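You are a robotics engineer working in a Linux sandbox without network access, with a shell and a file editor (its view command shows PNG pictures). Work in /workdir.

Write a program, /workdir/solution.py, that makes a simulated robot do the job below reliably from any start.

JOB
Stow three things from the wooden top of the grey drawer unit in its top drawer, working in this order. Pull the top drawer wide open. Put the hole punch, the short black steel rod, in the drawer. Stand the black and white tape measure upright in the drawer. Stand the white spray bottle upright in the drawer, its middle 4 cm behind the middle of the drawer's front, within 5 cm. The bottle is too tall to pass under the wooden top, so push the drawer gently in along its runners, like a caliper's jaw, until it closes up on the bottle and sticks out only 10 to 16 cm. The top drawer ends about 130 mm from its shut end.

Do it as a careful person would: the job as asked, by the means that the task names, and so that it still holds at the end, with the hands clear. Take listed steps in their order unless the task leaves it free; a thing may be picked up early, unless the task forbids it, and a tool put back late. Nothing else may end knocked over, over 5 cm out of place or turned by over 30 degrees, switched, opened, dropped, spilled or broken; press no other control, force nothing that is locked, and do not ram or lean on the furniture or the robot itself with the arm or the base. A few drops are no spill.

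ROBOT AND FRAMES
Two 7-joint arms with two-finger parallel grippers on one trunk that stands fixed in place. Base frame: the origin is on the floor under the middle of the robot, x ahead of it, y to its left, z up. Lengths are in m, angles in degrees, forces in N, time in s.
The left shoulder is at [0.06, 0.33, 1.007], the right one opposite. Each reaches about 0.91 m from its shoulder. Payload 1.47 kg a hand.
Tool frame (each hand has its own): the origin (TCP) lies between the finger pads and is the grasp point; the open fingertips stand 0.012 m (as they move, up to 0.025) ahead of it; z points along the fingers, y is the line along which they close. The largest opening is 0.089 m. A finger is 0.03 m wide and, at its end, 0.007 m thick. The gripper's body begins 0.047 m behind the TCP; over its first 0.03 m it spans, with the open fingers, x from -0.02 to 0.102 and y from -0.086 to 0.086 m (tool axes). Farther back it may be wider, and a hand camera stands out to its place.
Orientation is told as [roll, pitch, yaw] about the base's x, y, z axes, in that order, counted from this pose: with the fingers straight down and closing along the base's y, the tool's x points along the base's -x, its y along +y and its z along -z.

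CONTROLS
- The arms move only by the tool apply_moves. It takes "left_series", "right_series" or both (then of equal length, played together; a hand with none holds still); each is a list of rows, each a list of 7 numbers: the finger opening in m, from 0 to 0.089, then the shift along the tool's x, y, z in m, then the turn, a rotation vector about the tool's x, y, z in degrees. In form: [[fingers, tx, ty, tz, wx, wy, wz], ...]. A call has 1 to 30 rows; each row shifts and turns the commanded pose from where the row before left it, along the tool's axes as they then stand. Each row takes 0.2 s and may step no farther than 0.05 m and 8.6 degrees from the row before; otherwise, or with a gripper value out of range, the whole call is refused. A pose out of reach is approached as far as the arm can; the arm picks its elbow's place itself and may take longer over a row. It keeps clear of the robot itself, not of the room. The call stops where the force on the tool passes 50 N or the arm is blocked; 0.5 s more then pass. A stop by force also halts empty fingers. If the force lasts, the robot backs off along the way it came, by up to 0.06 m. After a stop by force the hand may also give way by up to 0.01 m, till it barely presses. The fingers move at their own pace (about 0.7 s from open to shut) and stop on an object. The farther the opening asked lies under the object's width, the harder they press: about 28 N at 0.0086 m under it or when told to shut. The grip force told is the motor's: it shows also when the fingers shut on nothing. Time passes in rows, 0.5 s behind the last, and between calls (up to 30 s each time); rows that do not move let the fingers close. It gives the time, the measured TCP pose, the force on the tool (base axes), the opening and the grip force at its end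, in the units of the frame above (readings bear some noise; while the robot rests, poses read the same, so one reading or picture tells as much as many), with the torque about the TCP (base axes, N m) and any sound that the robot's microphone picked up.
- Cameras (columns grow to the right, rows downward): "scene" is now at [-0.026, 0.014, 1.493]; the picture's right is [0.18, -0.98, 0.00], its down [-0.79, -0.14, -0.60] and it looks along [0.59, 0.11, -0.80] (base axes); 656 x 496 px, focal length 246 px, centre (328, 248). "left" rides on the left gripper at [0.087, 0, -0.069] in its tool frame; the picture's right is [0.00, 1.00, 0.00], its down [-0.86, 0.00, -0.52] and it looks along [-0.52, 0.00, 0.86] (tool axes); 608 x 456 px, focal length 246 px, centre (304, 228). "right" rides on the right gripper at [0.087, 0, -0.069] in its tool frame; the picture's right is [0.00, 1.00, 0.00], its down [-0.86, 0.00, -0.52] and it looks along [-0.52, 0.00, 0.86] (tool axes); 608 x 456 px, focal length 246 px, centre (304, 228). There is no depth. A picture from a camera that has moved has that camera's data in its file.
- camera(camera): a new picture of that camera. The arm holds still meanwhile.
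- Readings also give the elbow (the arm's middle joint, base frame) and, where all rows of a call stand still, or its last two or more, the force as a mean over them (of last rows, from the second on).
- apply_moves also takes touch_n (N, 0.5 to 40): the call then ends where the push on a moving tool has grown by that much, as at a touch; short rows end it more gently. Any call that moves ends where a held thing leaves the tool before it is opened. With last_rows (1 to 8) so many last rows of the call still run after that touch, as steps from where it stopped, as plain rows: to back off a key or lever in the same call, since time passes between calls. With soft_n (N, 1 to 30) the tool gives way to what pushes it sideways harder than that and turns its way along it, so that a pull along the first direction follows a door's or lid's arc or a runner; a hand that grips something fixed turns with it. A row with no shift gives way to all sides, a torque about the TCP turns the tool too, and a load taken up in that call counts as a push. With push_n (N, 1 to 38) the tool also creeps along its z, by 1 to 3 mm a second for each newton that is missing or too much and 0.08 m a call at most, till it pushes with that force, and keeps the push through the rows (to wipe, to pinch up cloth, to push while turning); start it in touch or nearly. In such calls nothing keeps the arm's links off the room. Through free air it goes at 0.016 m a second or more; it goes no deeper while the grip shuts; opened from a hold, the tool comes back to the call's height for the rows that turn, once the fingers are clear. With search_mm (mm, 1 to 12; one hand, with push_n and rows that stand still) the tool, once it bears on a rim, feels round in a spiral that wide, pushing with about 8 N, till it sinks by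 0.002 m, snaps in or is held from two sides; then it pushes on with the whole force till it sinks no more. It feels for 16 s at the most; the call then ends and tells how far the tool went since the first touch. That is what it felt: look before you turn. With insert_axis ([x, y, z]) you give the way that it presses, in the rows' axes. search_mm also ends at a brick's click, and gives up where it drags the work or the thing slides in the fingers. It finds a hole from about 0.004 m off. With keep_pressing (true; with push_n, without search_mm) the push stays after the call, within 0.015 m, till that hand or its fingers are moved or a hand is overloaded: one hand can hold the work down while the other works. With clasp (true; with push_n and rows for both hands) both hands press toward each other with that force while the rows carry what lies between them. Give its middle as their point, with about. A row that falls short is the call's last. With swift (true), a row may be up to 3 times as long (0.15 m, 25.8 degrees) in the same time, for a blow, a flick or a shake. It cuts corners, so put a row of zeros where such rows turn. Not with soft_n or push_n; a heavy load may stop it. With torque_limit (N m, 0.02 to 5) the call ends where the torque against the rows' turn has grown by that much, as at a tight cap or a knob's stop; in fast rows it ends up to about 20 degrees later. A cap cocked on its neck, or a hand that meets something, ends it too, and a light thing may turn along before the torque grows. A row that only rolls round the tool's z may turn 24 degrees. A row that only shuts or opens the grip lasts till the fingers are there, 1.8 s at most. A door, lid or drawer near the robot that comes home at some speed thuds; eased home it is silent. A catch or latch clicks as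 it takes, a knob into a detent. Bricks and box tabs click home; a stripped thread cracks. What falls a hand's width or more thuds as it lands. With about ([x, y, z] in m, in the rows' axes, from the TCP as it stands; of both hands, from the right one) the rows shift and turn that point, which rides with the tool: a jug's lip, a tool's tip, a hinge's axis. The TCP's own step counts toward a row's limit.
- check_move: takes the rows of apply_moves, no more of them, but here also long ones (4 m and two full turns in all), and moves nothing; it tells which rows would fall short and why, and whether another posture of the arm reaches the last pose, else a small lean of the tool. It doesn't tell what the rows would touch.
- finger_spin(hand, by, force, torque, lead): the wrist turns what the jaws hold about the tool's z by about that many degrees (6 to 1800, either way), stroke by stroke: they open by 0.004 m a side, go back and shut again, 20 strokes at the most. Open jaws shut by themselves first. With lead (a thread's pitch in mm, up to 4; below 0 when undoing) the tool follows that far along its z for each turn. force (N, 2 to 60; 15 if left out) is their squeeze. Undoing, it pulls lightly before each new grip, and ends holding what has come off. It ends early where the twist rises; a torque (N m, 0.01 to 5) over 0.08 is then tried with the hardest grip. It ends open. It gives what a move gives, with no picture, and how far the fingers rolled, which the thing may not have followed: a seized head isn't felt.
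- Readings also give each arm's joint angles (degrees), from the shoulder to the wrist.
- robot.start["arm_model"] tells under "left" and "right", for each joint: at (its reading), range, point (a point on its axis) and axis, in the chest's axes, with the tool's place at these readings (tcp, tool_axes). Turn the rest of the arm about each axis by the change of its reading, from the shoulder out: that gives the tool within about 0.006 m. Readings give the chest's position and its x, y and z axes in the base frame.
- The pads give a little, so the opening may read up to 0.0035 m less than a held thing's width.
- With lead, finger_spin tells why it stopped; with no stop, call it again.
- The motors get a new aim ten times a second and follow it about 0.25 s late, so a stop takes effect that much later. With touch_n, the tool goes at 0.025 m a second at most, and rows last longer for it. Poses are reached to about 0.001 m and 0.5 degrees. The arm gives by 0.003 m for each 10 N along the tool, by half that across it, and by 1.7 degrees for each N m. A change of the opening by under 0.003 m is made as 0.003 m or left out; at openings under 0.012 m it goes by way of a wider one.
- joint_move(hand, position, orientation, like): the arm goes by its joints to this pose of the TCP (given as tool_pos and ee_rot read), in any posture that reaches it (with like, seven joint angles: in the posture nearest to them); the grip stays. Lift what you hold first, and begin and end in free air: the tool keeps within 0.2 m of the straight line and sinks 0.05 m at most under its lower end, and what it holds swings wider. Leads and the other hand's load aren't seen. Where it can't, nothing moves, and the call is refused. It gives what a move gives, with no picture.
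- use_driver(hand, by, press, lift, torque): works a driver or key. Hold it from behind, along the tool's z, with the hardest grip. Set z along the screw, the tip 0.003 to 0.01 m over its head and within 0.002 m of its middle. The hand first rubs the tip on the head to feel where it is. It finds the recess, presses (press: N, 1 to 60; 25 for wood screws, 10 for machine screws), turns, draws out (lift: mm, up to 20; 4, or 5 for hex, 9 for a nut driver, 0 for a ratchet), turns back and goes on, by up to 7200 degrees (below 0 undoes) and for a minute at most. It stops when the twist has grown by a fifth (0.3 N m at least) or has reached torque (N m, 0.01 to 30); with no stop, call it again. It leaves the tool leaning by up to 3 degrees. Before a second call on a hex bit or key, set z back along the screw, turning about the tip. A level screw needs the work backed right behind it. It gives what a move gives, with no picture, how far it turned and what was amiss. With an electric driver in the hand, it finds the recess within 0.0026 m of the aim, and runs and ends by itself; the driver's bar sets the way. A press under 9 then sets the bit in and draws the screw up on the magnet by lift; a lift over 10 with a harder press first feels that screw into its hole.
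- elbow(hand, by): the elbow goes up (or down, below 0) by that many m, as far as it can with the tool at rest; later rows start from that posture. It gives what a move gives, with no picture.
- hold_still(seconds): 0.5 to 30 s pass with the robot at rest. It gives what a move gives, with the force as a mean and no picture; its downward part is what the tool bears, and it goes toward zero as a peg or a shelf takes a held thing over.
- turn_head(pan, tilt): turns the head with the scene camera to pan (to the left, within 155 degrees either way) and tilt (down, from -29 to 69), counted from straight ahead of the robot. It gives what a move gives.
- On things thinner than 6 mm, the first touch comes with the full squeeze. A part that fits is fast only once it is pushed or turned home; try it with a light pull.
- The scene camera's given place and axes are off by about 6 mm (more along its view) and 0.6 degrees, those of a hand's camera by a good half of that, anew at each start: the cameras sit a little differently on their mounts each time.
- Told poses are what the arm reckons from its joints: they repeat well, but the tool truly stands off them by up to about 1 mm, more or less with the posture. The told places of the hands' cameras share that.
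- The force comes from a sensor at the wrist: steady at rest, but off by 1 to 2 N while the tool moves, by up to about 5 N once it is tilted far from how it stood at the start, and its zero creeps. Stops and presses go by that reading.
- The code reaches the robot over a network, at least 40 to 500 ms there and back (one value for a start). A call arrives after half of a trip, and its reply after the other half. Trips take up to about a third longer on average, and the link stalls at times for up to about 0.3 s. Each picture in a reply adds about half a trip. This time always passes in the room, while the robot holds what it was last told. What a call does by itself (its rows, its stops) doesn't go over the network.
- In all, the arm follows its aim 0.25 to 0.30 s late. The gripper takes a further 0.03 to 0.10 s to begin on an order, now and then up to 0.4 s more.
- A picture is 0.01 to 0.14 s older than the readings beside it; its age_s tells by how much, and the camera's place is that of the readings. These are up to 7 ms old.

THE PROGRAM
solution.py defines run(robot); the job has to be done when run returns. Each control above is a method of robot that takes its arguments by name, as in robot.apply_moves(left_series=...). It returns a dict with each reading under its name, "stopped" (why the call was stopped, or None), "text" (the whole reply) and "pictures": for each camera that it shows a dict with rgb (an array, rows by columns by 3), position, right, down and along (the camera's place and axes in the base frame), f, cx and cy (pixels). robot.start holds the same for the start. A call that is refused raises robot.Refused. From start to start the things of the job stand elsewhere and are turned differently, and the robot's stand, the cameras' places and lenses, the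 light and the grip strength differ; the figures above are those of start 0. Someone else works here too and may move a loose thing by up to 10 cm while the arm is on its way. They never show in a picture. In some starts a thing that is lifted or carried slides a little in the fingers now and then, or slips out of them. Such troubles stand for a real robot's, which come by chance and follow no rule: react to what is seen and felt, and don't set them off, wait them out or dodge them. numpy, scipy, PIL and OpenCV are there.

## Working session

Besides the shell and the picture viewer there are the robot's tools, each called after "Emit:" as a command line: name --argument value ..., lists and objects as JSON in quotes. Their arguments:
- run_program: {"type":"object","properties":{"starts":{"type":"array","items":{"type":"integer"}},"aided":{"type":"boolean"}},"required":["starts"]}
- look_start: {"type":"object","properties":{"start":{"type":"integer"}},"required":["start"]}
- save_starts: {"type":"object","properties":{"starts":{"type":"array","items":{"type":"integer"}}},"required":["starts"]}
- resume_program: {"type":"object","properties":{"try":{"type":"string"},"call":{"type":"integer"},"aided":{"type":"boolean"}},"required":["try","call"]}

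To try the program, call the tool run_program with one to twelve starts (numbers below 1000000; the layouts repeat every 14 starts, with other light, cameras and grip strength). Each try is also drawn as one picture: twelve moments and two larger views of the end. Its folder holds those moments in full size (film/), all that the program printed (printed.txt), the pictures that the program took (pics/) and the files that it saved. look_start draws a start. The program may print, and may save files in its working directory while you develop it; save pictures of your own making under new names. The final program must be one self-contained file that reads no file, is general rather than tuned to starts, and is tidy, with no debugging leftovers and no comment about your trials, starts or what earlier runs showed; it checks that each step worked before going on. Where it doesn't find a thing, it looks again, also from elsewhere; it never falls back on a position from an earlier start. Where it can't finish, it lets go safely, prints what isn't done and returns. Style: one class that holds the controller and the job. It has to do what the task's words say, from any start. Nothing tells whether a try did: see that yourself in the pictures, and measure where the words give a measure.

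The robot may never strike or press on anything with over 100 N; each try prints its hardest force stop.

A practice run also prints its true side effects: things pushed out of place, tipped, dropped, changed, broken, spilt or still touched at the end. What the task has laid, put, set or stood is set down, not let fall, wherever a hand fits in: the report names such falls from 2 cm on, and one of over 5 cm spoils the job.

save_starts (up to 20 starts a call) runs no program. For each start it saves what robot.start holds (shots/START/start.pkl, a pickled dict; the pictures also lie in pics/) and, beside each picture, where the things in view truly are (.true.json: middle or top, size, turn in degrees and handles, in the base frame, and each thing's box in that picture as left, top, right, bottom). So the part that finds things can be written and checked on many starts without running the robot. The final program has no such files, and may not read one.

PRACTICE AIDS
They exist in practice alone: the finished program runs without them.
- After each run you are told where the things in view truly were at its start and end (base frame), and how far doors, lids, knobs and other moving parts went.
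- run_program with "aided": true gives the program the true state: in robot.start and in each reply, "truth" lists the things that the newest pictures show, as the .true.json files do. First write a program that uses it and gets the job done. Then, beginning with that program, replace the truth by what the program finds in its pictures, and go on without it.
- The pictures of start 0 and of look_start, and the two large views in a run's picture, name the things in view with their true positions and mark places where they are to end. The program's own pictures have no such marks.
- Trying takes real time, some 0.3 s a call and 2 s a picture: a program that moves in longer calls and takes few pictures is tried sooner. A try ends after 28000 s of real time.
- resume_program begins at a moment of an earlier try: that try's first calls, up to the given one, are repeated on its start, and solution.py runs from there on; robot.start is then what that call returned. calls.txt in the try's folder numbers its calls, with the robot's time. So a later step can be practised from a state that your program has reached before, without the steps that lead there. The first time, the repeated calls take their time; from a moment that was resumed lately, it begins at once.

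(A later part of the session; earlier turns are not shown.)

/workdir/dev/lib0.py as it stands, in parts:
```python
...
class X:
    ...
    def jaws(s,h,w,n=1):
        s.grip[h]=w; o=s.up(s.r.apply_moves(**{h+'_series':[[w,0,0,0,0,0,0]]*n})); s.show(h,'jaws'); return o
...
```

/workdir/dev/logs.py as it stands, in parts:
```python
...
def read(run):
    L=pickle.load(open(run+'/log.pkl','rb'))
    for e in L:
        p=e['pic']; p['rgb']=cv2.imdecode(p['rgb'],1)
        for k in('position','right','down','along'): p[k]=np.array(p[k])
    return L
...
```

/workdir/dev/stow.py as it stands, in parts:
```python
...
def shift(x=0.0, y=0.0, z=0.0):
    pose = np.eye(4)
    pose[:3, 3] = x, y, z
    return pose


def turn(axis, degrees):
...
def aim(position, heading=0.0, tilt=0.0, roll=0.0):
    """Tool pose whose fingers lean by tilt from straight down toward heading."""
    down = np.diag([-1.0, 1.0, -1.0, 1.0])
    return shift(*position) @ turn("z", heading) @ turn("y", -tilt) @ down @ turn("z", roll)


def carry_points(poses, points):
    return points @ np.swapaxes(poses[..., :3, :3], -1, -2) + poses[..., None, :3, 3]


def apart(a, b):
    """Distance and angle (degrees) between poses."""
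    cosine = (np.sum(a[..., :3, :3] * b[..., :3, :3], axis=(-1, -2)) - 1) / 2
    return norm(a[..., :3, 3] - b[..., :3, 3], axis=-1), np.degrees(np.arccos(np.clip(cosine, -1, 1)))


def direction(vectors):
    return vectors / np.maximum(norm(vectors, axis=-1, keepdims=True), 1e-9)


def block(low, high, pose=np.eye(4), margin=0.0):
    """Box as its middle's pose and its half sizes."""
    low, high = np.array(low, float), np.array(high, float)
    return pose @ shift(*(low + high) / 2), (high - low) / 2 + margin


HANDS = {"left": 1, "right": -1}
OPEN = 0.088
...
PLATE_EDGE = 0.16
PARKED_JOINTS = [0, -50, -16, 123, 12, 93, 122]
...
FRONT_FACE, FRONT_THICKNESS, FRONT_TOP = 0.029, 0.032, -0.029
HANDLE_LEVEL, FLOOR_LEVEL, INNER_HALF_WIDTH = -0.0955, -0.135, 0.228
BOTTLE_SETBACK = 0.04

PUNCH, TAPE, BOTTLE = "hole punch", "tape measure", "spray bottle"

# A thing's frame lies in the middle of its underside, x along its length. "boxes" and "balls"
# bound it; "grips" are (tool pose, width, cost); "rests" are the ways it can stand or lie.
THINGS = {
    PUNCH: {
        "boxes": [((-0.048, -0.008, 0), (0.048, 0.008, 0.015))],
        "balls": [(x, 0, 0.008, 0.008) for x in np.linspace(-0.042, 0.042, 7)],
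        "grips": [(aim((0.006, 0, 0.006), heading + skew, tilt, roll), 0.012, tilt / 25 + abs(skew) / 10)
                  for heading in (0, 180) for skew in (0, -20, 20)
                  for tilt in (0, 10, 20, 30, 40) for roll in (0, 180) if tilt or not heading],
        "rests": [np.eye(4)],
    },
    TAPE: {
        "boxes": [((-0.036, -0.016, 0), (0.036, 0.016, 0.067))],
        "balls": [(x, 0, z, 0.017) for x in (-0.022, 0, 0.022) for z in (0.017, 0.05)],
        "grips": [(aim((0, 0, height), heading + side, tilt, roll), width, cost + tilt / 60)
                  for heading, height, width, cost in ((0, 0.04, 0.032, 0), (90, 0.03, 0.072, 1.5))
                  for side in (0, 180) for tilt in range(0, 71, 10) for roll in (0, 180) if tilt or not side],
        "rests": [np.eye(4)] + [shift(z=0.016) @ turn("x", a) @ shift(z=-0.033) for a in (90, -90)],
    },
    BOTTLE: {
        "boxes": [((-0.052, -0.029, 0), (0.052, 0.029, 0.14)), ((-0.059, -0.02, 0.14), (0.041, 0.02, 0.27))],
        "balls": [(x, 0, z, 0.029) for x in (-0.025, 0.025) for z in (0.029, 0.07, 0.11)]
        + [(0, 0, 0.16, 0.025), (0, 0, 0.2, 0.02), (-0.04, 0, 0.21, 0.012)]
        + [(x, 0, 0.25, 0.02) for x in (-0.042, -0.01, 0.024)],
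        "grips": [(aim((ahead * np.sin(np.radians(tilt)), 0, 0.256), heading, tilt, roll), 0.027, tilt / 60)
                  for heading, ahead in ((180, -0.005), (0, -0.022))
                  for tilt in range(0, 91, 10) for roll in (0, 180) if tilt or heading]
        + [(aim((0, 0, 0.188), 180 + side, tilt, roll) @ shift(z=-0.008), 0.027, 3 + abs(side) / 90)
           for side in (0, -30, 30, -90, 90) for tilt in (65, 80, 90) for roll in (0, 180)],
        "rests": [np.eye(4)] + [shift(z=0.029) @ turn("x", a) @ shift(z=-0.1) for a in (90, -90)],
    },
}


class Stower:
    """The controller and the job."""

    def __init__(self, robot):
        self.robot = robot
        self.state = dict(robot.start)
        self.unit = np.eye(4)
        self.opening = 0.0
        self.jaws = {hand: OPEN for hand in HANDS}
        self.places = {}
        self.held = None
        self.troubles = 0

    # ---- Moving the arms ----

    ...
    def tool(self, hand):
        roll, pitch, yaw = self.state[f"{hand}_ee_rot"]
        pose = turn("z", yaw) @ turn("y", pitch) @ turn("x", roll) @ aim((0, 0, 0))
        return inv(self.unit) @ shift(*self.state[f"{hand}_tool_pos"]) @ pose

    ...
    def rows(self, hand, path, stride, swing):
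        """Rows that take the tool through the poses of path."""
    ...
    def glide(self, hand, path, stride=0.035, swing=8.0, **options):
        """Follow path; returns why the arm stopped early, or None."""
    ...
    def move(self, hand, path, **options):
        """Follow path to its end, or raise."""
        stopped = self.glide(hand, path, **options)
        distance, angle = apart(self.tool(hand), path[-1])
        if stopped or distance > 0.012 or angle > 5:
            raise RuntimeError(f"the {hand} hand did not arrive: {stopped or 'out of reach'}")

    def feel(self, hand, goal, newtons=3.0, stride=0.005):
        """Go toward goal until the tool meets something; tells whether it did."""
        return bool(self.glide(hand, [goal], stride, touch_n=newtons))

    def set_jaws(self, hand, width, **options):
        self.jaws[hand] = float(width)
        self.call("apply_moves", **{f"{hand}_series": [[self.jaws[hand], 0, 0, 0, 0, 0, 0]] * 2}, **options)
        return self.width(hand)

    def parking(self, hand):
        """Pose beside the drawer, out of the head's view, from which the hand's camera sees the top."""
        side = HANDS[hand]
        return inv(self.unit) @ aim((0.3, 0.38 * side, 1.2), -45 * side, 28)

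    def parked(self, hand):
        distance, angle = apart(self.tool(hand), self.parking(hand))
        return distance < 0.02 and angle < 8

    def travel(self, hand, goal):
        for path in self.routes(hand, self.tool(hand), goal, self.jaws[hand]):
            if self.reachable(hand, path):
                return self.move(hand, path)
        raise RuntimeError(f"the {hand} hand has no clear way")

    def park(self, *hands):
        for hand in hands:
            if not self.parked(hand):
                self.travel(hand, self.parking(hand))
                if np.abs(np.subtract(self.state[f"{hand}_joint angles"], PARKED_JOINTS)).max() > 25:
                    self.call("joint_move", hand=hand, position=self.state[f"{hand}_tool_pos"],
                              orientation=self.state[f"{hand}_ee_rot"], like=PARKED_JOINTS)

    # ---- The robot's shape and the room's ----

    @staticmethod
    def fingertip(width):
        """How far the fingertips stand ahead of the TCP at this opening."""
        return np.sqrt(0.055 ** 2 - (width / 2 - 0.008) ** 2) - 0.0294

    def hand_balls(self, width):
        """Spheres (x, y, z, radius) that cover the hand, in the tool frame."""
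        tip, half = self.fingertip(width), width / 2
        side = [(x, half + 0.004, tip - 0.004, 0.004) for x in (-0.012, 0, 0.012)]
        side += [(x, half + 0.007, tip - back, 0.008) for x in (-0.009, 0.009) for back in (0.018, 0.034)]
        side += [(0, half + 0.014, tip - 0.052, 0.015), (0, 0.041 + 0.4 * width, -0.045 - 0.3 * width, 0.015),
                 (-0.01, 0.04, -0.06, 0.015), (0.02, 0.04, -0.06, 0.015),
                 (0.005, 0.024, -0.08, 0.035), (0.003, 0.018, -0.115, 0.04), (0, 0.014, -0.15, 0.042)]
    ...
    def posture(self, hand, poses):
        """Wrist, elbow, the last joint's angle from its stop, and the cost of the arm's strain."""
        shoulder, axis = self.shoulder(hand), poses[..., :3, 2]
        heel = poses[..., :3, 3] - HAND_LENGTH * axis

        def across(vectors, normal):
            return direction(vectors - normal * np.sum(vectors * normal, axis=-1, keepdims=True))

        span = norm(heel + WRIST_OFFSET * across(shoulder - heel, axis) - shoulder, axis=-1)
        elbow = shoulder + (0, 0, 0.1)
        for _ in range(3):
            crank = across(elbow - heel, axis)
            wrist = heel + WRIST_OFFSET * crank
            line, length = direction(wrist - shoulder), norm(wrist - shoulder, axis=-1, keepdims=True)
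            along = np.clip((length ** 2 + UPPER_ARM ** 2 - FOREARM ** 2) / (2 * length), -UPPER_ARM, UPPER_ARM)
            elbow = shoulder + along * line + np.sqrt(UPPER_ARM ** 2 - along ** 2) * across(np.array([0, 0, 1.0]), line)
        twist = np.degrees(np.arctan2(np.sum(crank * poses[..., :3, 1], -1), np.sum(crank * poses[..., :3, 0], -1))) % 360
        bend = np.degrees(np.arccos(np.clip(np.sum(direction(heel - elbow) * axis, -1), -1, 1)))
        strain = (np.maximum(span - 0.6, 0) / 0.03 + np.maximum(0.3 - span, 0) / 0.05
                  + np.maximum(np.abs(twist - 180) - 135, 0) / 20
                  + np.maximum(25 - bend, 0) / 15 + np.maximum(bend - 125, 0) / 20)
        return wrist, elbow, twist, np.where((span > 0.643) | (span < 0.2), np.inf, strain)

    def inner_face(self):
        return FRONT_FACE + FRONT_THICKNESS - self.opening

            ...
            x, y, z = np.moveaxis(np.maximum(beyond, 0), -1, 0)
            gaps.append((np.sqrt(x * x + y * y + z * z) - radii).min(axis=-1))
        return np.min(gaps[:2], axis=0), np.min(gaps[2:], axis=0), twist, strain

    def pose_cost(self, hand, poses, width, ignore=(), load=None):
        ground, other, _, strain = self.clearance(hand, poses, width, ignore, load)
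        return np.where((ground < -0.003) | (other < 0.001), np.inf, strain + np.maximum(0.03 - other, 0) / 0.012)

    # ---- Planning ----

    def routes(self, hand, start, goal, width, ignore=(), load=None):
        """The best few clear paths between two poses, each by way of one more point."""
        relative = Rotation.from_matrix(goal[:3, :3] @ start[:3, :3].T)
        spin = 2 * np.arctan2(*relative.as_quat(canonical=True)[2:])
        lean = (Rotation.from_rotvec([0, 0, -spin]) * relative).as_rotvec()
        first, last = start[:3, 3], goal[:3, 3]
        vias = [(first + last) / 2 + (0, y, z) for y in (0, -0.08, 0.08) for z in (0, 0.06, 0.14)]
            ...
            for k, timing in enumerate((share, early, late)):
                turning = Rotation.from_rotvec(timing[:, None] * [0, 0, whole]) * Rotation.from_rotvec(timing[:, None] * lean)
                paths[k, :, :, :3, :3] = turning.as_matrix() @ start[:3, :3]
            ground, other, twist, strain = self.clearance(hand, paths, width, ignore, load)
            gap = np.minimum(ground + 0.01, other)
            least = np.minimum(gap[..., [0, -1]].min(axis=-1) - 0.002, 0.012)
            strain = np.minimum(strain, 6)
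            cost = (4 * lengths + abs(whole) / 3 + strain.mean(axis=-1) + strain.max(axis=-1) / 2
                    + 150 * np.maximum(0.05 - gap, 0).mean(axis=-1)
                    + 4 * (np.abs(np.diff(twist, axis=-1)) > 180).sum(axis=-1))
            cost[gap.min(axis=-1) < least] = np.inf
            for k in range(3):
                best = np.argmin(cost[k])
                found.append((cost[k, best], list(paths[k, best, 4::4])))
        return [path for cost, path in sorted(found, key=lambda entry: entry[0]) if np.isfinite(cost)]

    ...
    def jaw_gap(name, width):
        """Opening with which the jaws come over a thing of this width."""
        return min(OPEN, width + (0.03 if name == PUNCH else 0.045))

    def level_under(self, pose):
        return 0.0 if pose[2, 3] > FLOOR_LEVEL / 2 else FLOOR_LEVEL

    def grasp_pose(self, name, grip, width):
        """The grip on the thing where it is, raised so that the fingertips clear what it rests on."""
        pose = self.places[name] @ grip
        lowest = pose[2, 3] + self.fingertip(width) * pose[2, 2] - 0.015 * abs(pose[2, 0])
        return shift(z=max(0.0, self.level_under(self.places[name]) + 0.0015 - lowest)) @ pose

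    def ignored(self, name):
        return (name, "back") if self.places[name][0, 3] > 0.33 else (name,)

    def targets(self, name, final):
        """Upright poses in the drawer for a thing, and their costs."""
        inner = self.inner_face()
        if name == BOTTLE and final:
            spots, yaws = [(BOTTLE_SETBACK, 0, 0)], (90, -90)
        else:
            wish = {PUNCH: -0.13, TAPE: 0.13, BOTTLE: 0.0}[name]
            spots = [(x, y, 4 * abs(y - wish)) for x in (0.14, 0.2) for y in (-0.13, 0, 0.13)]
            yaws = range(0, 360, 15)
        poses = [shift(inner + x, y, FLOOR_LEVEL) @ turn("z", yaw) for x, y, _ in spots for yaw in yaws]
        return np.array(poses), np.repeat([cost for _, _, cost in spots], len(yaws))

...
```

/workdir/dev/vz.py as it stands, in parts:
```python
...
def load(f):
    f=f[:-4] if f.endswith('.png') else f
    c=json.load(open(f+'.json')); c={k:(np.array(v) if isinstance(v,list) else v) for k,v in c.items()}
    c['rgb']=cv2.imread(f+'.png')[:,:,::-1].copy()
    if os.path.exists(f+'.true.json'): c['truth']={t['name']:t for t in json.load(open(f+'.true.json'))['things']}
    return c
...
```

```bash
cd /workdir/dev; cp stow.py stow_v1.py; python3 - <<'E'
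s=open('stow.py').read()
head=s[:s.index("# A thing's frame lies")]
head=head.replace("BOTTLE_SETBACK = 0.04\n","BOTTLE_SETBACK, LIFT = 0.04, 0.025\n")
things='''# A thing's frame lies in the middle of its underside, x along its length. "boxes" and "balls"
# bound it; "grips" are (tool pose, width, cost); "rests" are the ways it can stand or lie.
THINGS = {
    PUNCH: {
        "boxes": [((-0.048, -0.008, 0), (0.048, 0.008, 0.015))],
        "balls": [(x, 0, 0.008, 0.008) for x in np.linspace(-0.042, 0.042, 7)],
        "grips": [(aim((0, 0, 0.006), heading + skew, tilt, roll), 0.012, tilt / 25 + abs(skew) / 10)
                  for heading in (0, 180) for skew in (0, -20, 20)
                  for tilt in (0, 10, 20, 30, 40) for roll in (0, 180) if tilt or not heading],
        "rests": [np.eye(4)],
    },
    TAPE: {
        "boxes": [((-0.036, -0.016, 0), (0.036, 0.016, 0.067))],
        "balls": [(x, 0, z, 0.017) for x in (-0.022, 0, 0.022) for z in (0.017, 0.05)],
        "grips": [(aim((0, 0, height), heading + side, tilt, roll), width, cost + tilt / 60)
                  for heading, height, width, cost in ((0, 0.035, 0.032, 0), (90, 0.03, 0.072, 1.5))
                  for side in (0, 180) for tilt in range(0, 181, 10) for roll in (0, 180) if tilt or not side],
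        "rests": [np.eye(4)] + [shift(z=height) @ turn(axis, angle) @ shift(z=-0.0335) for axis, angle, height in
                                (("x", 90, 0.016), ("x", -90, 0.016), ("y", 90, 0.036), ("y", 180, 0.0335))],
    },
    BOTTLE: {
        "boxes": [((-0.052, -0.029, 0), (0.052, 0.029, 0.14)), ((-0.059, -0.02, 0.14), (0.041, 0.02, 0.27))],
        "balls": [(x, 0, z, 0.029) for x in (-0.025, 0.025) for z in (0.029, 0.07, 0.11)]
        + [(0, 0, 0.16, 0.025), (0, 0, 0.2, 0.02), (-0.04, 0, 0.21, 0.012)]
        + [(x, 0, 0.25, 0.02) for x in (-0.042, -0.01, 0.024)],
        "grips": [(aim((ahead * np.sin(np.radians(tilt)), 0, 0.252), heading, tilt, roll), 0.027, tilt / 45)
                  for heading, ahead in ((180, -0.005), (0, -0.022))
                  for tilt in range(0, 81, 10) for roll in (0, 180) if tilt or heading]
        + [(aim((0, 0, 0.188), 180 + side, tilt, roll) @ shift(z=-0.008), 0.027, 3 + abs(side) / 50)
           for side in (0, -25, 25, -50, 50) for tilt in (65, 80, 90) for roll in (0, 180)],
        "rests": [np.eye(4)] + [shift(z=0.029) @ turn("x", angle) @ shift(z=-0.22) for angle in (90, -90)],
    },
}


'''
body=s[s.index("class Stower:"):s.index("    # ---- Planning ----")]
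body=body.replace('''        self.held = None
        self.troubles = 0
''','''        self.held = None
        self.set_down = set()
        self.unit_touched = False
''')
body=body[:body.index("    def park(self")]+'''    def park(self, *hands):
        for hand in hands:
            if self.parked(hand):
                continue
            self.jaws[hand] = OPEN
            if not self.travel(hand, self.parking(hand)):
                self.glide(hand, [shift(z=max(0.02, 0.35 - self.tool(hand)[2, 3])) @ self.tool(hand)], touch_n=10)
            if not self.parked(hand) or np.abs(np.subtract(self.state[f"{hand}_joint angles"], PARKED_JOINTS)).max() > 25:
                pose = self.unit @ self.parking(hand) @ inv(aim((0, 0, 0)))
                self.call("joint_move", hand=hand, position=pose[:3, 3].tolist(), like=PARKED_JOINTS,
                          orientation=Rotation.from_matrix(pose[:3, :3]).as_euler("xyz", degrees=True).tolist())

'''+body[body.index("    # ---- The robot's shape"):]
body=body.replace('''    def travel(self, hand, goal):
        for path in self.routes(hand, self.tool(hand), goal, self.jaws[hand]):
            if self.reachable(hand, path):
                return self.move(hand, path)
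        raise RuntimeError(f"the {hand} hand has no clear way")
''','''    def travel(self, hand, goal):
        """Go to goal by a clear route; False if there is none."""
        for path in self.routes(hand, self.tool(hand), goal, self.jaws[hand]):
            if self.reachable(hand, path):
                self.move(hand, path)
                return True
        return False
''')
body=body.replace('''        bend = np.degrees(np.arccos(np.clip(np.sum(direction(heel - elbow) * axis, -1), -1, 1)))
''','''        forearm = direction(wrist - elbow)
        bend = angle_between(direction(heel - elbow), axis)
        roll = angle_between(across(axis + 0.3 * across(line, forearm), forearm), across(shoulder - elbow, forearm))
''').replace('''np.maximum(bend - 125, 0) / 20)''','''np.maximum(bend - 125, 0) / 20
                  + np.maximum(roll - 75, 0) / 20)''')
body=body.replace('''across(axis + 0.3 * across(line, forearm), forearm)''','''across(axis, forearm)''')
body=body.replace('''twist = np.degrees(np.arctan2(np.sum(crank * poses[..., :3, 1], -1), np.sum(crank * poses[..., :3, 0], -1))) % 360''','''twist = np.degrees(np.arctan2(dot(crank, poses[..., :3, 1]), dot(crank, poses[..., :3, 0]))) % 360''')
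body=body.replace('''direction(vectors - normal * np.sum(vectors * normal, axis=-1, keepdims=True))''','''direction(vectors - normal * dot(vectors, normal)[..., None])''')
head=head.replace('''def block(''','''def dot(a, b):
    return np.sum(a * b, axis=-1)


def angle_between(a, b):
    return np.degrees(np.arccos(np.clip(dot(a, b), -1, 1)))


def block(''')
plan=s[s.index("    # ---- Planning ----"):s.index("    def targets(self")]
plan=plan.replace('''                    + 150 * np.maximum(0.05 - gap, 0).mean(axis=-1)
                    + 4 * (np.abs(np.diff(twist, axis=-1)) > 180).sum(axis=-1))
''','''                    + 150 * np.maximum(0.05 - (other if load else gap), 0).mean(axis=-1)
                    + 4 * (np.abs(np.diff(twist, axis=-1)) > 180).sum(axis=-1))
            if load:
                cost += (30 * ground + 40 * np.maximum(np.abs(paths[..., 1, 3]) - 0.17, 0)).mean(axis=-1)
''')
plan+='''    def targets(self, name):
        """Poses in the drawer at which a thing may be set down, and their costs.

        The dear ones are way stations, from which the thing is taken anew with another grip."""
        yaws = range(0, 360, 15)
        if name == BOTTLE:
            spots = [(self.inner_face() + BOTTLE_SETBACK, 0, turn("z", yaw), 0) for yaw in (90, -90)]
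            spots += [(x, 0, turn("z", yaw), 5) for x in (-0.1, -0.15) for yaw in yaws]
        else:
            side = 1 if name == TAPE else -1
            spots = [(x, y, turn("z", yaw), 2 * abs(y - 0.14 * side) - 4 * x)
                     for x in (-0.09, -0.13, -0.18) for y in (-0.13, 0.13) for yaw in yaws]
            spots += [(-0.14, 0, turn("z", yaw) @ rest, 8) for yaw in yaws[::2] for rest in THINGS[name]["rests"][1:3]]
        return (np.array([shift(x, y, FLOOR_LEVEL) @ rest for x, y, rest, _ in spots]),
                np.array([spot[3] for spot in spots]))

    def placings(self, hand, name, start, in_hand, width):
        """Ways to set a held thing down, the best first, each as a cost and tool poses.

        The poses lead from over the top's edge down into the drawer, low along it and to rest."""
        targets, cost = self.targets(name)
        rest = targets @ inv(in_hand)
        entry = rest.copy()
        if name == BOTTLE:
            entry[:, 0, 3] += np.maximum(-0.07 - targets[:, 0, 3], 0) * (cost == 0)
        stages = [shift(z=LIFT - FLOOR_LEVEL) @ entry, shift(z=LIFT) @ entry, shift(z=LIFT) @ rest, rest]
        if self.level_under(start @ in_hand) == FLOOR_LEVEL:
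            stages[:2] = [shift(z=LIFT) @ rest] * 2
        gap = min(OPEN, width + 0.018)
        cost = (cost + self.pose_cost(hand, np.array(stages), gap, (name,), (name, in_hand)).max(axis=0)
                + self.pose_cost(hand, rest @ shift(z=-0.06), gap, (name,)) / 3
                + np.abs(self.posture(hand, rest)[2] - self.posture(hand, start)[2]) / 150)
        return [(cost[k], [stage[k] for stage in stages]) for k in np.argsort(cost)[:5] if np.isfinite(cost[k])]

    def carry_way(self, hand, start, load, width, lead=()):
        """A path for a held thing that the arm can follow after lead, and the poses that end it."""
        for _, stages in self.placings(hand, load[0], start, load[1], width):
            for path in self.routes(hand, start, stages[0], width, (load[0], "back"), load)[:2]:
                if self.reachable(hand, [*lead, *path, *stages[1:], stages[-1] @ shift(z=-0.06)]):
                    return path, stages
        return None

    def plan_pick(self, name):
        """A hand, a grip and the path to a pose short of it, such that the thing can be stowed."""
        options, ignore = [], self.ignored(name)
        busy = [hand for hand in HANDS if not self.parked(hand)]
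        for hand, (grip, width, cost) in itertools.product(HANDS, THINGS[name]["grips"]):
            pose = self.grasp_pose(name, grip, width)
            if abs(pose[2, 1]) > 0.2 or pose[2, 2] > 0.05:
                continue
            stages = np.array([pose, pose @ shift(z=-0.04), pose @ shift(z=-0.1), shift(z=LIFT) @ pose])
            cost += self.pose_cost(hand, stages, self.jaw_gap(name, width), ignore).max()
            if busy:
                cost += apart(self.tool(hand), pose)[1] / 45 if hand in busy else 3
            if np.isfinite(cost):
                for placing, _ in self.placings(hand, name, pose, inv(pose) @ self.places[name], width)[:1]:
                    options.append((cost + placing, hand, grip, width, stages))
        for _, hand, grip, width, stages in sorted(options, key=lambda option: option[0])[:16]:
            self.park(*(other for other in HANDS if other != hand))
            pose, _, hover, lifted = stages
            for path in self.routes(hand, self.tool(hand), hover, self.jaw_gap(name, width))[:3]:
                lead = path + [pose, lifted]
                if self.reachable(hand, lead):
                    if self.carry_way(hand, lifted, (name, inv(pose) @ self.places[name]), width, lead):
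                        return hand, grip, width, path
                    break
        raise RuntimeError(f"no hand gets at the {name}")

    # ---- The drawer ----

    def widest(self):
        """The opening at which the drawer's front is just short of the robot."""
        return min(0.44, self.unit[0, 3] + FRONT_FACE - PLATE_EDGE - 0.012)

    def note_opening(self, opening):
        for name, pose in self.places.items():
            if self.level_under(pose) == FLOOR_LEVEL:
                self.places[name] = shift(x=self.opening - opening) @ pose
        self.opening = opening

    def pull_handle(self, hand):
        """Pinch the cup pull from above and below and draw the drawer out by a hand's width."""
        def at(x):
            return aim((FRONT_FACE - self.opening + x, 0, HANDLE_LEVEL), 0, 90, -90 * HANDS[hand])

        gap = self.jaws[hand] = 0.07
        if not self.travel(hand, at(-0.1)):
            raise RuntimeError("the handle is out of reach")
        self.move(hand, [at(-0.06)])
        if not self.feel(hand, at(0.005)):
            raise RuntimeError("the drawer's front is not where it was seen")
        error = self.tool(hand)[0, 3] + self.fingertip(gap) - at(0)[0, 3]
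        if self.unit_touched:
            self.note_opening(self.opening - error)
        elif abs(error) < 0.015:
            self.unit = self.unit @ shift(x=error)
        else:
            raise RuntimeError("the fingers met something short of the drawer's front")
        self.move(hand, [at(-self.fingertip(0.035) - 0.002)])
        if not 0.025 < self.set_jaws(hand, 0, soft_n=2) < 0.045:
            raise RuntimeError("the jaws missed the handle")
        self.unit, self.unit_touched = self.unit @ shift(z=self.tool(hand)[2, 3] - HANDLE_LEVEL), True
        start = self.tool(hand)
        for distance, stride in ((0.03, 0.004), (0.12 - self.opening, 0.012)):
            self.glide(hand, [shift(x=-distance) @ start], stride)
            if self.width(hand) < 0.025:
                raise RuntimeError("the handle slipped from the jaws")
        self.note_opening(self.opening + start[0, 3] - self.tool(hand)[0, 3])
        self.set_jaws(hand, gap)
        self.move(hand, [shift(x=-0.035, z=0.004) @ self.tool(hand)])

    def take_front(self, end):
        """Pinch the upper edge of the drawer's front at a spot from which it can be slid to end."""
        def at(y, roll, lift=0.0):
            return aim((FRONT_FACE + FRONT_THICKNESS / 2 - self.opening, y, FRONT_TOP - 0.008 + lift), 90, 0, roll)

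        gap, begin, options = 0.066, self.opening, []
        for hand, y, roll in itertools.product(HANDS, (-0.18, -0.14, -0.08, 0.08, 0.14, 0.18), (0, 180)):
            stages, cost = [at(y, roll, 0.08)], 2 * self.parked(hand)
            for opening in (end, begin):
                self.note_opening(opening)
                stages.insert(1, at(y, roll))
                cost += self.pose_cost(hand, np.array([at(y, roll, 0.08), at(y, roll)]), gap, ("front",)).max()
            options.append((cost, hand, stages))
        for cost, hand, stages in sorted(options, key=lambda option: option[0])[:8]:
            self.park(*(other for other in HANDS if other != hand))
            for path in self.routes(hand, self.tool(hand), stages[0], gap)[:3] if np.isfinite(cost) else []:
                if self.reachable(hand, path + stages[1:]):
                    self.jaws[hand] = gap
                    self.move(hand, path)
                    self.move(hand, [shift(z=0.045) @ stages[1]])
                    if self.feel(hand, stages[1], 4):
                        raise RuntimeError("the fingers landed on the drawer's front")
                    self.set_jaws(hand, 0.026)
                    self.follow_front(hand)
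                    return hand
        raise RuntimeError("the drawer's front is out of reach")

    def follow_front(self, hand):
        if abs(self.width(hand) - 0.03) > 0.003:
            raise RuntimeError("the jaws don't hold the drawer's front")
        self.note_opening(FRONT_FACE + FRONT_THICKNESS / 2 - self.tool(hand)[0, 3])

    def slide_drawer(self, end, stride, newtons):
        """Slide the drawer to this opening; the last stretch is slow and ends at a touch."""
        hand = self.take_front(end)
        near = end + np.clip(self.opening - end, -0.03, 0.03)
        self.glide(hand, [shift(x=self.opening - near) @ self.tool(hand)], stride)
        self.follow_front(hand)
        self.glide(hand, [shift(x=self.opening - end) @ self.tool(hand)], 0.003, touch_n=newtons)
        self.follow_front(hand)
        self.set_jaws(hand, 0.055)
        self.move(hand, [shift(z=0.08) @ self.tool(hand)])

    def open_drawer(self):
        if self.opening < 0.1:
            self.pull_handle("left" if self.unit[1, 3] > 0.03 else "right")
        self.slide_drawer(self.widest(), 0.012, 12)

    def closed_up(self):
        """The opening at which the top's edge meets the bottle."""
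        return self.opening + self.places[BOTTLE][0, 3] + 0.028

    def close_drawer(self):
        self.slide_drawer(self.closed_up(), 0.006, 9)

    # ---- The things ----

    def approach(self, hand, name, grip, width):
        """Come in along the fingers, looking on the way; False if the thing is elsewhere by now."""
        for back, slack in ((0.1, 0.025), (0.05, 0.012)):
            expected = self.grasp_pose(name, grip, width)
            self.inspect(hand, name)
            pose = self.grasp_pose(name, grip, width)
            distance, angle = apart(pose, expected)
            if distance > slack or angle > 15:
                self.move(hand, [expected @ shift(z=-0.1)])
                return False
            self.move(hand, [pose @ shift(z=-back), pose @ shift(z=-0.05)])
        if name == PUNCH:
            self.feel(hand, shift(z=-0.008) @ pose)
            if abs(self.tool(hand)[2, 3] - pose[2, 3]) > 0.007:
                raise RuntimeError("the fingers met something beside the punch")
            self.move(hand, [shift(z=0.0015) @ self.tool(hand)])
        elif self.feel(hand, pose, 3):
            raise RuntimeError(f"the fingers met the {name}")
        self.inspect(hand, name)
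        if norm(self.grasp_pose(name, grip, width)[:2, 3] - pose[:2, 3]) > 0.015:
            raise RuntimeError(f"the {name} is not between the fingers")
        return True

    def pick(self, name):
        """Take hold of a thing and lift it a little; returns the hand."""
        self.set_down.discard(name)
        for _ in range(3):
            hand, grip, width, path = self.plan_pick(name)
            self.jaws[hand] = self.jaw_gap(name, width)
            self.move(hand, path)
            if self.approach(hand, name, grip, width):
                break
        else:
            raise RuntimeError(f"the {name} is never where it was seen")
        self.held = name, inv(self.grasp_pose(name, grip, width)) @ self.places[name]
        if abs(self.set_jaws(hand, 0) - width) > 0.008:
            raise RuntimeError(f"the jaws missed the {name}")
        del self.places[name]
        self.move(hand, [shift(z=LIFT) @ self.tool(hand)], stride=0.008)
        return hand

    def lower(self, hand, level):
        """Bring the held thing straight down till it meets the face at this level."""
        name, in_hand = self.held
        cover = np.array(THINGS[name]["balls"])
        height = (carry_points(self.tool(hand) @ in_hand, cover[:, :3])[:, 2] - cover[:, 3]).min() - level
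        goal = shift(z=-height - 0.015) @ self.tool(hand)
        if height > 0.06:
            self.move(hand, [shift(z=0.055 - height) @ self.tool(hand)], stride=0.02)
        met = self.feel(hand, goal, 2.5)
        if self.width(hand) < 0.005:
            raise RuntimeError(f"the {name} slipped from the jaws")
        if not met:
            raise RuntimeError(f"the {name} met nothing to stand on")
        self.held = name, inv(self.tool(hand)) @ shift(z=goal[2, 3] + 0.015 - self.tool(hand)[2, 3]) @ self.tool(hand) @ in_hand

    def release(self, hand):
        """Open the jaws a little and back away from whatever is between them."""
        if self.held:
            name, in_hand = self.held
            pose = self.tool(hand) @ in_hand
            self.places[name], self.held = shift(z=self.level_under(pose) - pose[2, 3]) @ pose, None
        self.set_jaws(hand, min(OPEN, self.width(hand) + 0.018))
        back = self.tool(hand) @ shift(z=-0.06)
        self.move(hand, [back, shift(z=0.04) @ back], stride=0.015)

    def stow(self, name):
        hand = self.pick(name)
        if self.check_load(hand) > 0.015:
            raise RuntimeError(f"the {name} slid in the jaws")
        way = self.carry_way(hand, self.tool(hand), self.held, self.width(hand))
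        if not way:
            raise RuntimeError(f"no way into the drawer with the {name}")
        path, (_, low, over, _) = way
        self.move(hand, path, stride=0.025, swing=6)
        self.check_load(hand)
        self.lower(hand, FLOOR_LEVEL)
        if apart(low, over)[0] > 0.01:
            raised = shift(z=0.02) @ self.tool(hand)
            self.move(hand, [raised, shift(*(over - low)[:3, 3]) @ raised], stride=0.015)
            self.check_load(hand)
            self.lower(hand, FLOOR_LEVEL)
        self.release(hand)
        self.set_down.add(name)

    def stowed(self, name):
        pose = self.places.get(name)
        if name not in self.set_down or pose is None or self.level_under(pose) != FLOOR_LEVEL:
            return False
        if name == BOTTLE:
            behind = pose[0, 3] - self.inner_face()
            return pose[2, 2] > 0.98 and abs(pose[0, 0]) < 0.3 and behind < 0.058 and abs(pose[1, 3]) < 0.04
        return name == PUNCH or pose[2, 2] > 0.98

    # ---- The job ----

    def steps_left(self):
        """What is still to do, in order, as (words, action)."""
        steps = [(f"stow the {name}", lambda name=name: self.stow(name)) for name in THINGS if not self.stowed(name)]
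        if steps and self.opening < self.widest() - 0.03:
            steps.insert(0, ("pull the drawer wide open", self.open_drawer))
        if steps or self.opening > self.closed_up() + 0.008:
            steps.append(("push the drawer up to the bottle", self.close_drawer))
        return steps

    def let_go(self):
        """Set down what is held, and free the hands."""
        for hand in HANDS:
            if self.parked(hand):
                continue
            if self.held and self.width(hand) > 0.005:
                try:
                    self.lower(hand, self.level_under(self.tool(hand) @ self.held[1]))
                except RuntimeError as trouble:
                    print(f"Trouble: {trouble}.")
            self.release(hand)

    def work(self):
        self.find_unit()
        for _ in range(16):
            try:
                self.park(*HANDS)
                self.survey()
                steps = self.steps_left()
                if not steps:
                    print("The job is done.")
                    return
                steps[0][1]()
            except RuntimeError as trouble:
                print(f"Trouble: {trouble}.")
                self.let_go()
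        print("Not done:", "; ".join(words for words, _ in self.steps_left()))


def run(robot):
    Stower(robot).work()
'''
plan=plan.replace('''    def level_under(self, pose):
        return 0.0 if pose[2, 3] > FLOOR_LEVEL / 2 else FLOOR_LEVEL
''','''    @staticmethod
    def level_under(pose):
        """Height of the face under a thing: the top's or the drawer floor's."""
        return 0.0 if pose[2, 3] > FLOOR_LEVEL / 2 and pose[0, 3] > -0.03 else FLOOR_LEVEL
''')
open('stow.py','w').write(head+things+body+plan)
E
cat > aid.py <<'E'


import time,pickle,builtins,traceback
LOG=[]; OUT=open('log.txt','w')
def note(*a): builtins.print(*a,file=OUT,flush=True)
def print(*a): note(*a); builtins.print(*a)
class Logged(Stower):
    seen={}
    def truth(self): return {t['name']:t for t in self.state.get('truth',[])}
    def true_pose(self,t):
        n=t['name']; c=t['centre']
        if n==PUNCH: P=shift(c[0],c[1],c[2]-0.006)@turn('z',t['yaw']-90)
        elif n==TAPE: P=shift(c[0],c[1],c[2]-0.0335)@turn('z',t['yaw'])
        else: P=shift(c[0],c[1],c[2]-0.135)@turn('z',t['yaw'])@shift(0.0035)
        return inv(self.unit)@P
    tag='?'
    def call(self,control,**a):
        r=super().call(control,**a)
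        if control=='apply_moves':
            h='left' if 'left_series' in a else 'right'; T=self.tool(h); tw=self.posture(h,T)
            note('  %5.1f %s n%d'%(r['t'],h[0],len(a[h+'_series'])),{k:v for k,v in a.items() if 'series' not in k} or '',np.round(T[:3,3],4).tolist(),'F',r[h+'_force'],'w',r[h+'_gripper_width'],'q',[int(q) for q in r[h+'_joint angles']],'st %.1f'%tw[3],(r['stopped'] or '').replace('the force on the tool changed by as much as was asked','TOUCH').split(';')[0][:100],*[l for l in r['text'].split('\n') if l.startswith('heard')])
        if control=='joint_move': note('  JM',a['hand'],r['t'],r[a['hand']+'_joint angles'],r['stopped'])
        if control=='camera':
            c=a['camera']
            LOG.append(dict(tag=self.tag,cam=c,n=len(LOG),pic={k:(cv2.imencode('.png',v)[1] if k=='rgb' else v) for k,v in r['pictures'][c].items()},truth=self.truth(),unit=self.unit.copy(),opening=self.opening,held=self.held,places=dict(self.places),state={k:v for k,v in self.state.items() if k not in('pictures','truth','text')}))
        for n,t in self.truth().items():
            if n in THINGS:
                o=self.seen.get(n); now=(*t['centre'],t['yaw'],t['tilt'])
                if o and not(self.held and self.held[0]==n) and (norm(np.subtract(o[:3],now[:3]))>0.004 or abs((o[3]-now[3]+180)%360-180)>6 or abs(o[4]-now[4])>4): note('MOVED',r['t'],n,o,'->',now)
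                self.seen[n]=now
        return r
    def reachable(self,hand,path):
        r=self.robot.check_move(**{f"{hand}_series": self.rows(hand, path, 1.0, 180)})
        if 'fall short' in r['text']: note('   CHECK',len(path),r['text'][:150])
        return 'fall short' not in r['text']
    def plan_pick(self,name):
        t=time.process_time(); p=super().plan_pick(name)
        G=self.grasp_pose(name,p[1],p[2])
        note('PLAN',name,p[0],'z',np.round(G[:3,2],2).tolist(),'x',np.round(G[:3,0],2).tolist(),np.round(p[1][:3,3],3).tolist(),p[2],'cpu %.1f'%(time.process_time()-t))
        return p
class Aided(Logged):
    def find_unit(self):
        hd=self.truth()['top drawer']['handles'][0]; self.unit=shift(hd[0]-0.004,hd[1],0.895)
        for n,t in self.truth().items():
            if n in THINGS: self.places[n]=self.true_pose(t)
    def update(self,cams,tag):
        self.tag=tag
        for c in cams:
            self.call('camera',camera=c)
            for n,t in self.truth().items():
                if n in THINGS and not (self.held and self.held[0]==n):
                    if n!=PUNCH and t['tilt']>8: note('LYING',t); raise SystemError('lying')
                    self.places[n]=self.true_pose(t)
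        note(tag,len(LOG)-1,'open %.4f'%self.opening,[(n[:5],t['centre'],t.get('yaw'),t.get('tilt')) for n,t in self.truth().items() if n in THINGS])
    def survey(self): self.update(('left','right','scene'),'SURVEY')
    def inspect(self,hand,name): self.update((hand,),'INSPECT')
    def check_load(self,hand):
        self.update((hand,),'LOAD'); n,ih=self.held
        if n not in self.truth(): return 0
        d=inv(self.tool(hand)@ih)@self.true_pose(self.truth()[n]); note('SLID',n,np.round(d[:3,3]*1000).tolist(),self.truth()[n]['tilt'])
        return norm(d[:3,3])
def run(robot):
    try: Aided(robot).work()
    except Exception: print(traceback.format_exc()[-600:])
    finally: pickle.dump(LOG,open('log.pkl','wb'))
E
cat stow.py aid.py > ../solution.py; python3 -c "import stow"
```

```text
(no output)
```

Emit:
run_program --starts '[2,3,8,9,10,11,12,13]' --aided true

```text
start 2: the program ran to its end; ended at 437 s after 278 calls; force stops 0; side effects: none; picture: runs/010_start2/film.png
truly, at the start (base frame, m): top drawer middle [0.775, 0.0, 0.779], slid to 0.0 (shut 0.0, open 0.475); hole punch middle [0.648, -0.003, 0.901], turned 180.0 degrees; tape measure middle [0.792, -0.072, 0.928], turned 158.0 degrees; spray bottle middle [0.716, 0.136, 1.03], turned -93.0 degrees; spray bottle trigger middle [0.718, 0.173, 1.12], turned to -0.0 degrees (shut 0.0, open 20.0)
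truly, at the end (base frame, m): top drawer middle [0.647, 0.0, 0.779], slid to 0.1282 (shut 0.0, open 0.475); spray bottle middle [0.51, 0.004, 0.895], turned -89.0 degrees
truly, parts that move: top drawer slides from 0 (shut) to 475 (open) mm: 0 at the start, 0 to 395 on the way, 128.2 at the end; spray bottle trigger turns from 0 (shut) to 20 (open) degrees: -0 at the start, -0 to -0 on the way, -0 at the end; second drawer slides from 0 (shut) to 475 (open) mm: 0 at the start, 0 to 0 on the way, 0 at the end; third drawer slides from 0 (shut) to 475 (open) mm: 0 at the start, 0 to 0 on the way, 0 at the end
Trouble: the right hand did not arrive: stopped in row 16 (right hand): the held thing left the tool; the commanded pose is now the measured one.
Trouble: the left hand did not arrive: stopped in row 10 (left hand): the held thing left the tool; the commanded pose is now the measured one.
Trouble: the left hand did not arrive: stopped in row 13 (left hand): the held thing left the tool; the commanded pose is now the measured one.
Trouble: the left hand did not arrive: stopped in row 7 (left hand): the held thing left the tool; the commanded pose is now the measured one.
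Trouble: the spray bottle slid in the jaws.
The job is done.

start 3: the program ran to its end; ended at 242 s after 131 calls; force stops 0; side effects: none; picture: runs/010_start3/film.png
truly, at the start (base frame, m): top drawer middle [0.725, -0.05, 0.779], slid to 0.0 (shut 0.0, open 0.475); hole punch middle [0.598, -0.053, 0.901], turned 180.0 degrees; tape measure middle [0.819, -0.09, 0.928], turned 170.0 degrees; spray bottle middle [0.638, 0.154, 1.03], turned -84.0 degrees; spray bottle trigger middle [0.634, 0.191, 1.12], turned to -0.0 degrees (shut 0.0, open 20.0)
truly, at the end (base frame, m): top drawer middle [0.595, -0.05, 0.779], slid to 0.1302 (shut 0.0, open 0.475); spray bottle middle [0.46, -0.049, 0.895], turned -90.0 degrees
truly, parts that move: top drawer slides from 0 (shut) to 475 (open) mm: 0 at the start, 0 to 344.8 on the way, 130.2 at the end; spray bottle trigger turns from 0 (shut) to 20 (open) degrees: -0 at the start, -0 to -0 on the way, -0 at the end; second drawer slides from 0 (shut) to 475 (open) mm: 0 at the start, 0 to 0 on the way, 0 at the end; third drawer slides from 0 (shut) to 475 (open) mm: 0 at the start, 0 to 0 on the way, 0 at the end
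The job is done.

start 8: the program ran to its end; ended at 252 s after 134 calls; force stops 0; side effects: none; picture: runs/010_start8/film.png
truly, at the start (base frame, m): top drawer middle [0.775, -0.1, 0.779], slid to 0.0 (shut 0.0, open 0.475); hole punch middle [0.648, -0.103, 0.901], turned 180.0 degrees; tape measure middle [0.68, -0.246, 0.928], turned 107.0 degrees; spray bottle middle [0.737, -0.039, 1.03], turned 97.0 degrees; spray bottle trigger middle [0.741, -0.075, 1.12], turned to -0.0 degrees (shut 0.0, open 20.0)
truly, at the end (base frame, m): top drawer middle [0.644, -0.1, 0.779], slid to 0.1309 (shut 0.0, open 0.475); spray bottle middle [0.511, -0.102, 0.895], turned 91.0 degrees; spray bottle trigger middle [0.512, -0.139, 0.986], turned to -0.0 degrees (shut 0.0, open 20.0)
truly, parts that move: top drawer slides from 0 (shut) to 475 (open) mm: 0 at the start, 0 to 395.2 on the way, 130.9 at the end; spray bottle trigger turns from 0 (shut) to 20 (open) degrees: -0 at the start, -0 to -0 on the way, -0 at the end; second drawer slides from 0 (shut) to 475 (open) mm: 0 at the start, 0 to 0 on the way, 0 at the end; third drawer slides from 0 (shut) to 475 (open) mm: 0 at the start, 0 to 0 on the way, 0 at the end
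The job is done.

start 9: the program ran to its end; ended at 227 s after 131 calls; force stops 0; side effects: none; picture: runs/010_start9/film.png
truly, at the start (base frame, m): top drawer middle [0.775, 0.0, 0.779], slid to 0.0 (shut 0.0, open 0.475); hole punch middle [0.648, -0.003, 0.901], turned 180.0 degrees; tape measure middle [0.69, -0.151, 0.928], turned 123.0 degrees; spray bottle middle [0.742, 0.247, 1.03], turned 42.0 degrees; spray bottle trigger middle [0.715, 0.223, 1.12], turned to -0.0 degrees (shut 0.0, open 20.0)
truly, at the end (base frame, m): top drawer middle [0.644, 0.0, 0.779], slid to 0.1307 (shut 0.0, open 0.475); spray bottle middle [0.509, 0.005, 0.895], turned -91.0 degrees
truly, parts that move: top drawer slides from 0 (shut) to 475 (open) mm: 0 at the start, 0 to 394.7 on the way, 130.7 at the end; spray bottle trigger turns from 0 (shut) to 20 (open) degrees: -0 at the start, -0 to -0 on the way, -0 at the end; second drawer slides from 0 (shut) to 475 (open) mm: 0 at the start, 0 to 0 on the way, 0 at the end; third drawer slides from 0 (shut) to 475 (open) mm: 0 at the start, 0 to 0 on the way, 0 at the end
The job is done.

start 10: the program ran to its end; ended at 130 s after 99 calls; force stops 0; side effects: none; picture: runs/010_start10/film.png
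truly, at the start (base frame, m): top drawer middle [0.775, -0.05, 0.779], slid to 0.0 (shut 0.0, open 0.475); hole punch middle [0.648, -0.053, 0.901], turned 180.0 degrees; tape measure middle [0.754, -0.073, 0.928], turned -89.0 degrees; spray bottle middle [0.709, 0.07, 1.03], turned -108.0 degrees; spray bottle trigger middle [0.72, 0.105, 1.12], turned to -0.0 degrees (shut 0.0, open 20.0)
truly, at the end (base frame, m): top drawer middle [0.381, -0.05, 0.779], slid to 0.3945 (shut 0.0, open 0.475); hole punch middle [0.449, 0.079, 0.766], turned -168.0 degrees; top drawer inside top [0.446, -0.05, 0.76], turned -90.0 degrees; tape measure middle [0.754, -0.073, 0.928], turned -89.0 degrees; spray bottle middle [0.709, 0.07, 1.03], turned -108.0 degrees
truly, parts that move: top drawer slides from 0 (shut) to 475 (open) mm: 0 at the start, 0 to 394.5 on the way, 394.5 at the end; spray bottle trigger turns from 0 (shut) to 20 (open) degrees: -0 at the start, -0 to -0 on the way, -0 at the end; second drawer slides from 0 (shut) to 475 (open) mm: 0 at the start, 0 to 0 on the way, 0 at the end; third drawer slides from 0 (shut) to 475 (open) mm: 0 at the start, 0 to 0 on the way, 0 at the end
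Trouble: no hand gets at the tape measure.
Trouble: no hand gets at the tape measure.
Trouble: no hand gets at the tape measure.
Trouble: no hand gets at the tape measure.
Trouble: no hand gets at the tape measure.
Trouble: no hand gets at the tape measure.
Trouble: no hand gets at the tape measure.
Trouble: no hand gets at the tape measure.
Trouble: no hand gets at the tape measure.
Trouble: no hand gets at the tape measure.
Trouble: no hand gets at the tape measure.
Trouble: no hand gets at the tape measure.
Trouble: no hand gets at the tape measure.
Trouble: no hand gets at the tape measure.
Not done: stow the tape measure; stow the spray bottle; push the drawer up to the bottle

start 11: the program ran to its end; ended at 219 s after 183 calls; force stops 0; side effects: none; picture: runs/010_start11/film.png
truly, at the start (base frame, m): top drawer middle [0.725, -0.05, 0.779], slid to 0.0 (shut 0.0, open 0.475); hole punch middle [0.598, -0.053, 0.901], turned 180.0 degrees; tape measure middle [0.803, 0.131, 0.928], turned 70.0 degrees; spray bottle middle [0.601, 0.061, 1.03], turned 12.0 degrees; spray bottle trigger middle [0.565, 0.053, 1.12], turned to -0.0 degrees (shut 0.0, open 20.0)
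truly, at the end (base frame, m): top drawer middle [0.379, -0.05, 0.779], slid to 0.3456 (shut 0.0, open 0.475); hole punch middle [0.4, 0.081, 0.766], turned -168.0 degrees; top drawer inside top [0.445, -0.05, 0.76], turned -90.0 degrees; tape measure middle [0.803, 0.131, 0.928], turned 70.0 degrees; spray bottle middle [0.601, 0.061, 1.03], turned 12.0 degrees; spray bottle trigger middle [0.565, 0.053, 1.12], turned to -0.0 degrees (shut 0.0, open 20.0)
truly, parts that move: top drawer slides from 0 (shut) to 475 (open) mm: 0 at the start, 0 to 345.6 on the way, 345.6 at the end; spray bottle trigger turns from 0 (shut) to 20 (open) degrees: -0 at the start, -0 to -0 on the way, -0 at the end; second drawer slides from 0 (shut) to 475 (open) mm: 0 at the start, 0 to 0 on the way, 0 at the end; third drawer slides from 0 (shut) to 475 (open) mm: 0 at the start, 0 to 0 on the way, 0 at the end
Trouble: no hand gets at the tape measure.
Trouble: no hand gets at the tape measure.
Trouble: no hand gets at the tape measure.
Trouble: no hand gets at the tape measure.
Trouble: no hand gets at the tape measure.
Trouble: no hand gets at the tape measure.
Trouble: no hand gets at the tape measure.
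Trouble: no hand gets at the tape measure.
Trouble: no hand gets at the tape measure.
Trouble: no hand gets at the tape measure.
Trouble: no hand gets at the tape measure.
Trouble: no hand gets at the tape measure.
Trouble: no hand gets at the tape measure.
Trouble: no hand gets at the tape measure.
Not done: stow the tape measure; stow the spray bottle; push the drawer up to the bottle

start 12: the program ran to its end; ended at 262 s after 136 calls; force stops 0; side effects: none; picture: runs/010_start12/film.png
truly, at the start (base frame, m): top drawer middle [0.725, -0.05, 0.779], slid to 0.0 (shut 0.0, open 0.475); hole punch middle [0.598, -0.053, 0.901], turned 180.0 degrees; tape measure middle [0.518, -0.084, 0.928], turned 6.0 degrees; spray bottle middle [0.61, 0.098, 1.03], turned 89.0 degrees; spray bottle trigger middle [0.609, 0.061, 1.12], turned to -0.0 degrees (shut 0.0, open 20.0)
truly, at the end (base frame, m): top drawer middle [0.595, -0.05, 0.779], slid to 0.1306 (shut 0.0, open 0.475); tape measure middle [0.523, 0.08, 0.794], turned 30.0 degrees; spray bottle middle [0.46, -0.058, 0.895], turned 90.0 degrees; spray bottle trigger middle [0.461, -0.095, 0.986], turned to -0.0 degrees (shut 0.0, open 20.0)
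truly, parts that move: top drawer slides from 0 (shut) to 475 (open) mm: 0 at the start, 0 to 345.7 on the way, 130.6 at the end; spray bottle trigger turns from 0 (shut) to 20 (open) degrees: -0 at the start, -0 to -0 on the way, -0 at the end; second drawer slides from 0 (shut) to 475 (open) mm: 0 at the start, 0 to 0 on the way, 0 at the end; third drawer slides from 0 (shut) to 475 (open) mm: 0 at the start, 0 to 0 on the way, 0 at the end
The job is done.

start 13: the program ran to its end; ended at 235 s after 133 calls; force stops 0; side effects: none; picture: runs/010_start13/film.png
truly, at the start (base frame, m): top drawer middle [0.775, -0.05, 0.779], slid to 0.0 (shut 0.0, open 0.475); hole punch middle [0.648, -0.053, 0.901], turned 180.0 degrees; tape measure middle [0.727, -0.139, 0.928], turned -97.0 degrees; spray bottle middle [0.681, 0.1, 1.03], turned -146.0 degrees; spray bottle trigger middle [0.711, 0.121, 1.12], turned to -0.0 degrees (shut 0.0, open 20.0)
truly, at the end (base frame, m): top drawer middle [0.65, -0.05, 0.779], slid to 0.1249 (shut 0.0, open 0.475); tape measure middle [0.628, 0.08, 0.794], turned -75.0 degrees; spray bottle middle [0.51, -0.058, 0.895], turned 90.0 degrees; spray bottle trigger middle [0.51, -0.094, 0.986], turned to -0.0 degrees (shut 0.0, open 20.0)
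truly, parts that move: top drawer slides from 0 (shut) to 475 (open) mm: 0 at the start, 0 to 394.4 on the way, 124.9 at the end; spray bottle trigger turns from 0 (shut) to 20 (open) degrees: -0 at the start, -0 to -0 on the way, -0 at the end; second drawer slides from 0 (shut) to 475 (open) mm: 0 at the start, 0 to 0 on the way, 0 at the end; third drawer slides from 0 (shut) to 475 (open) mm: 0 at the start, 0 to 0 on the way, 0 at the end
The job is done.
```

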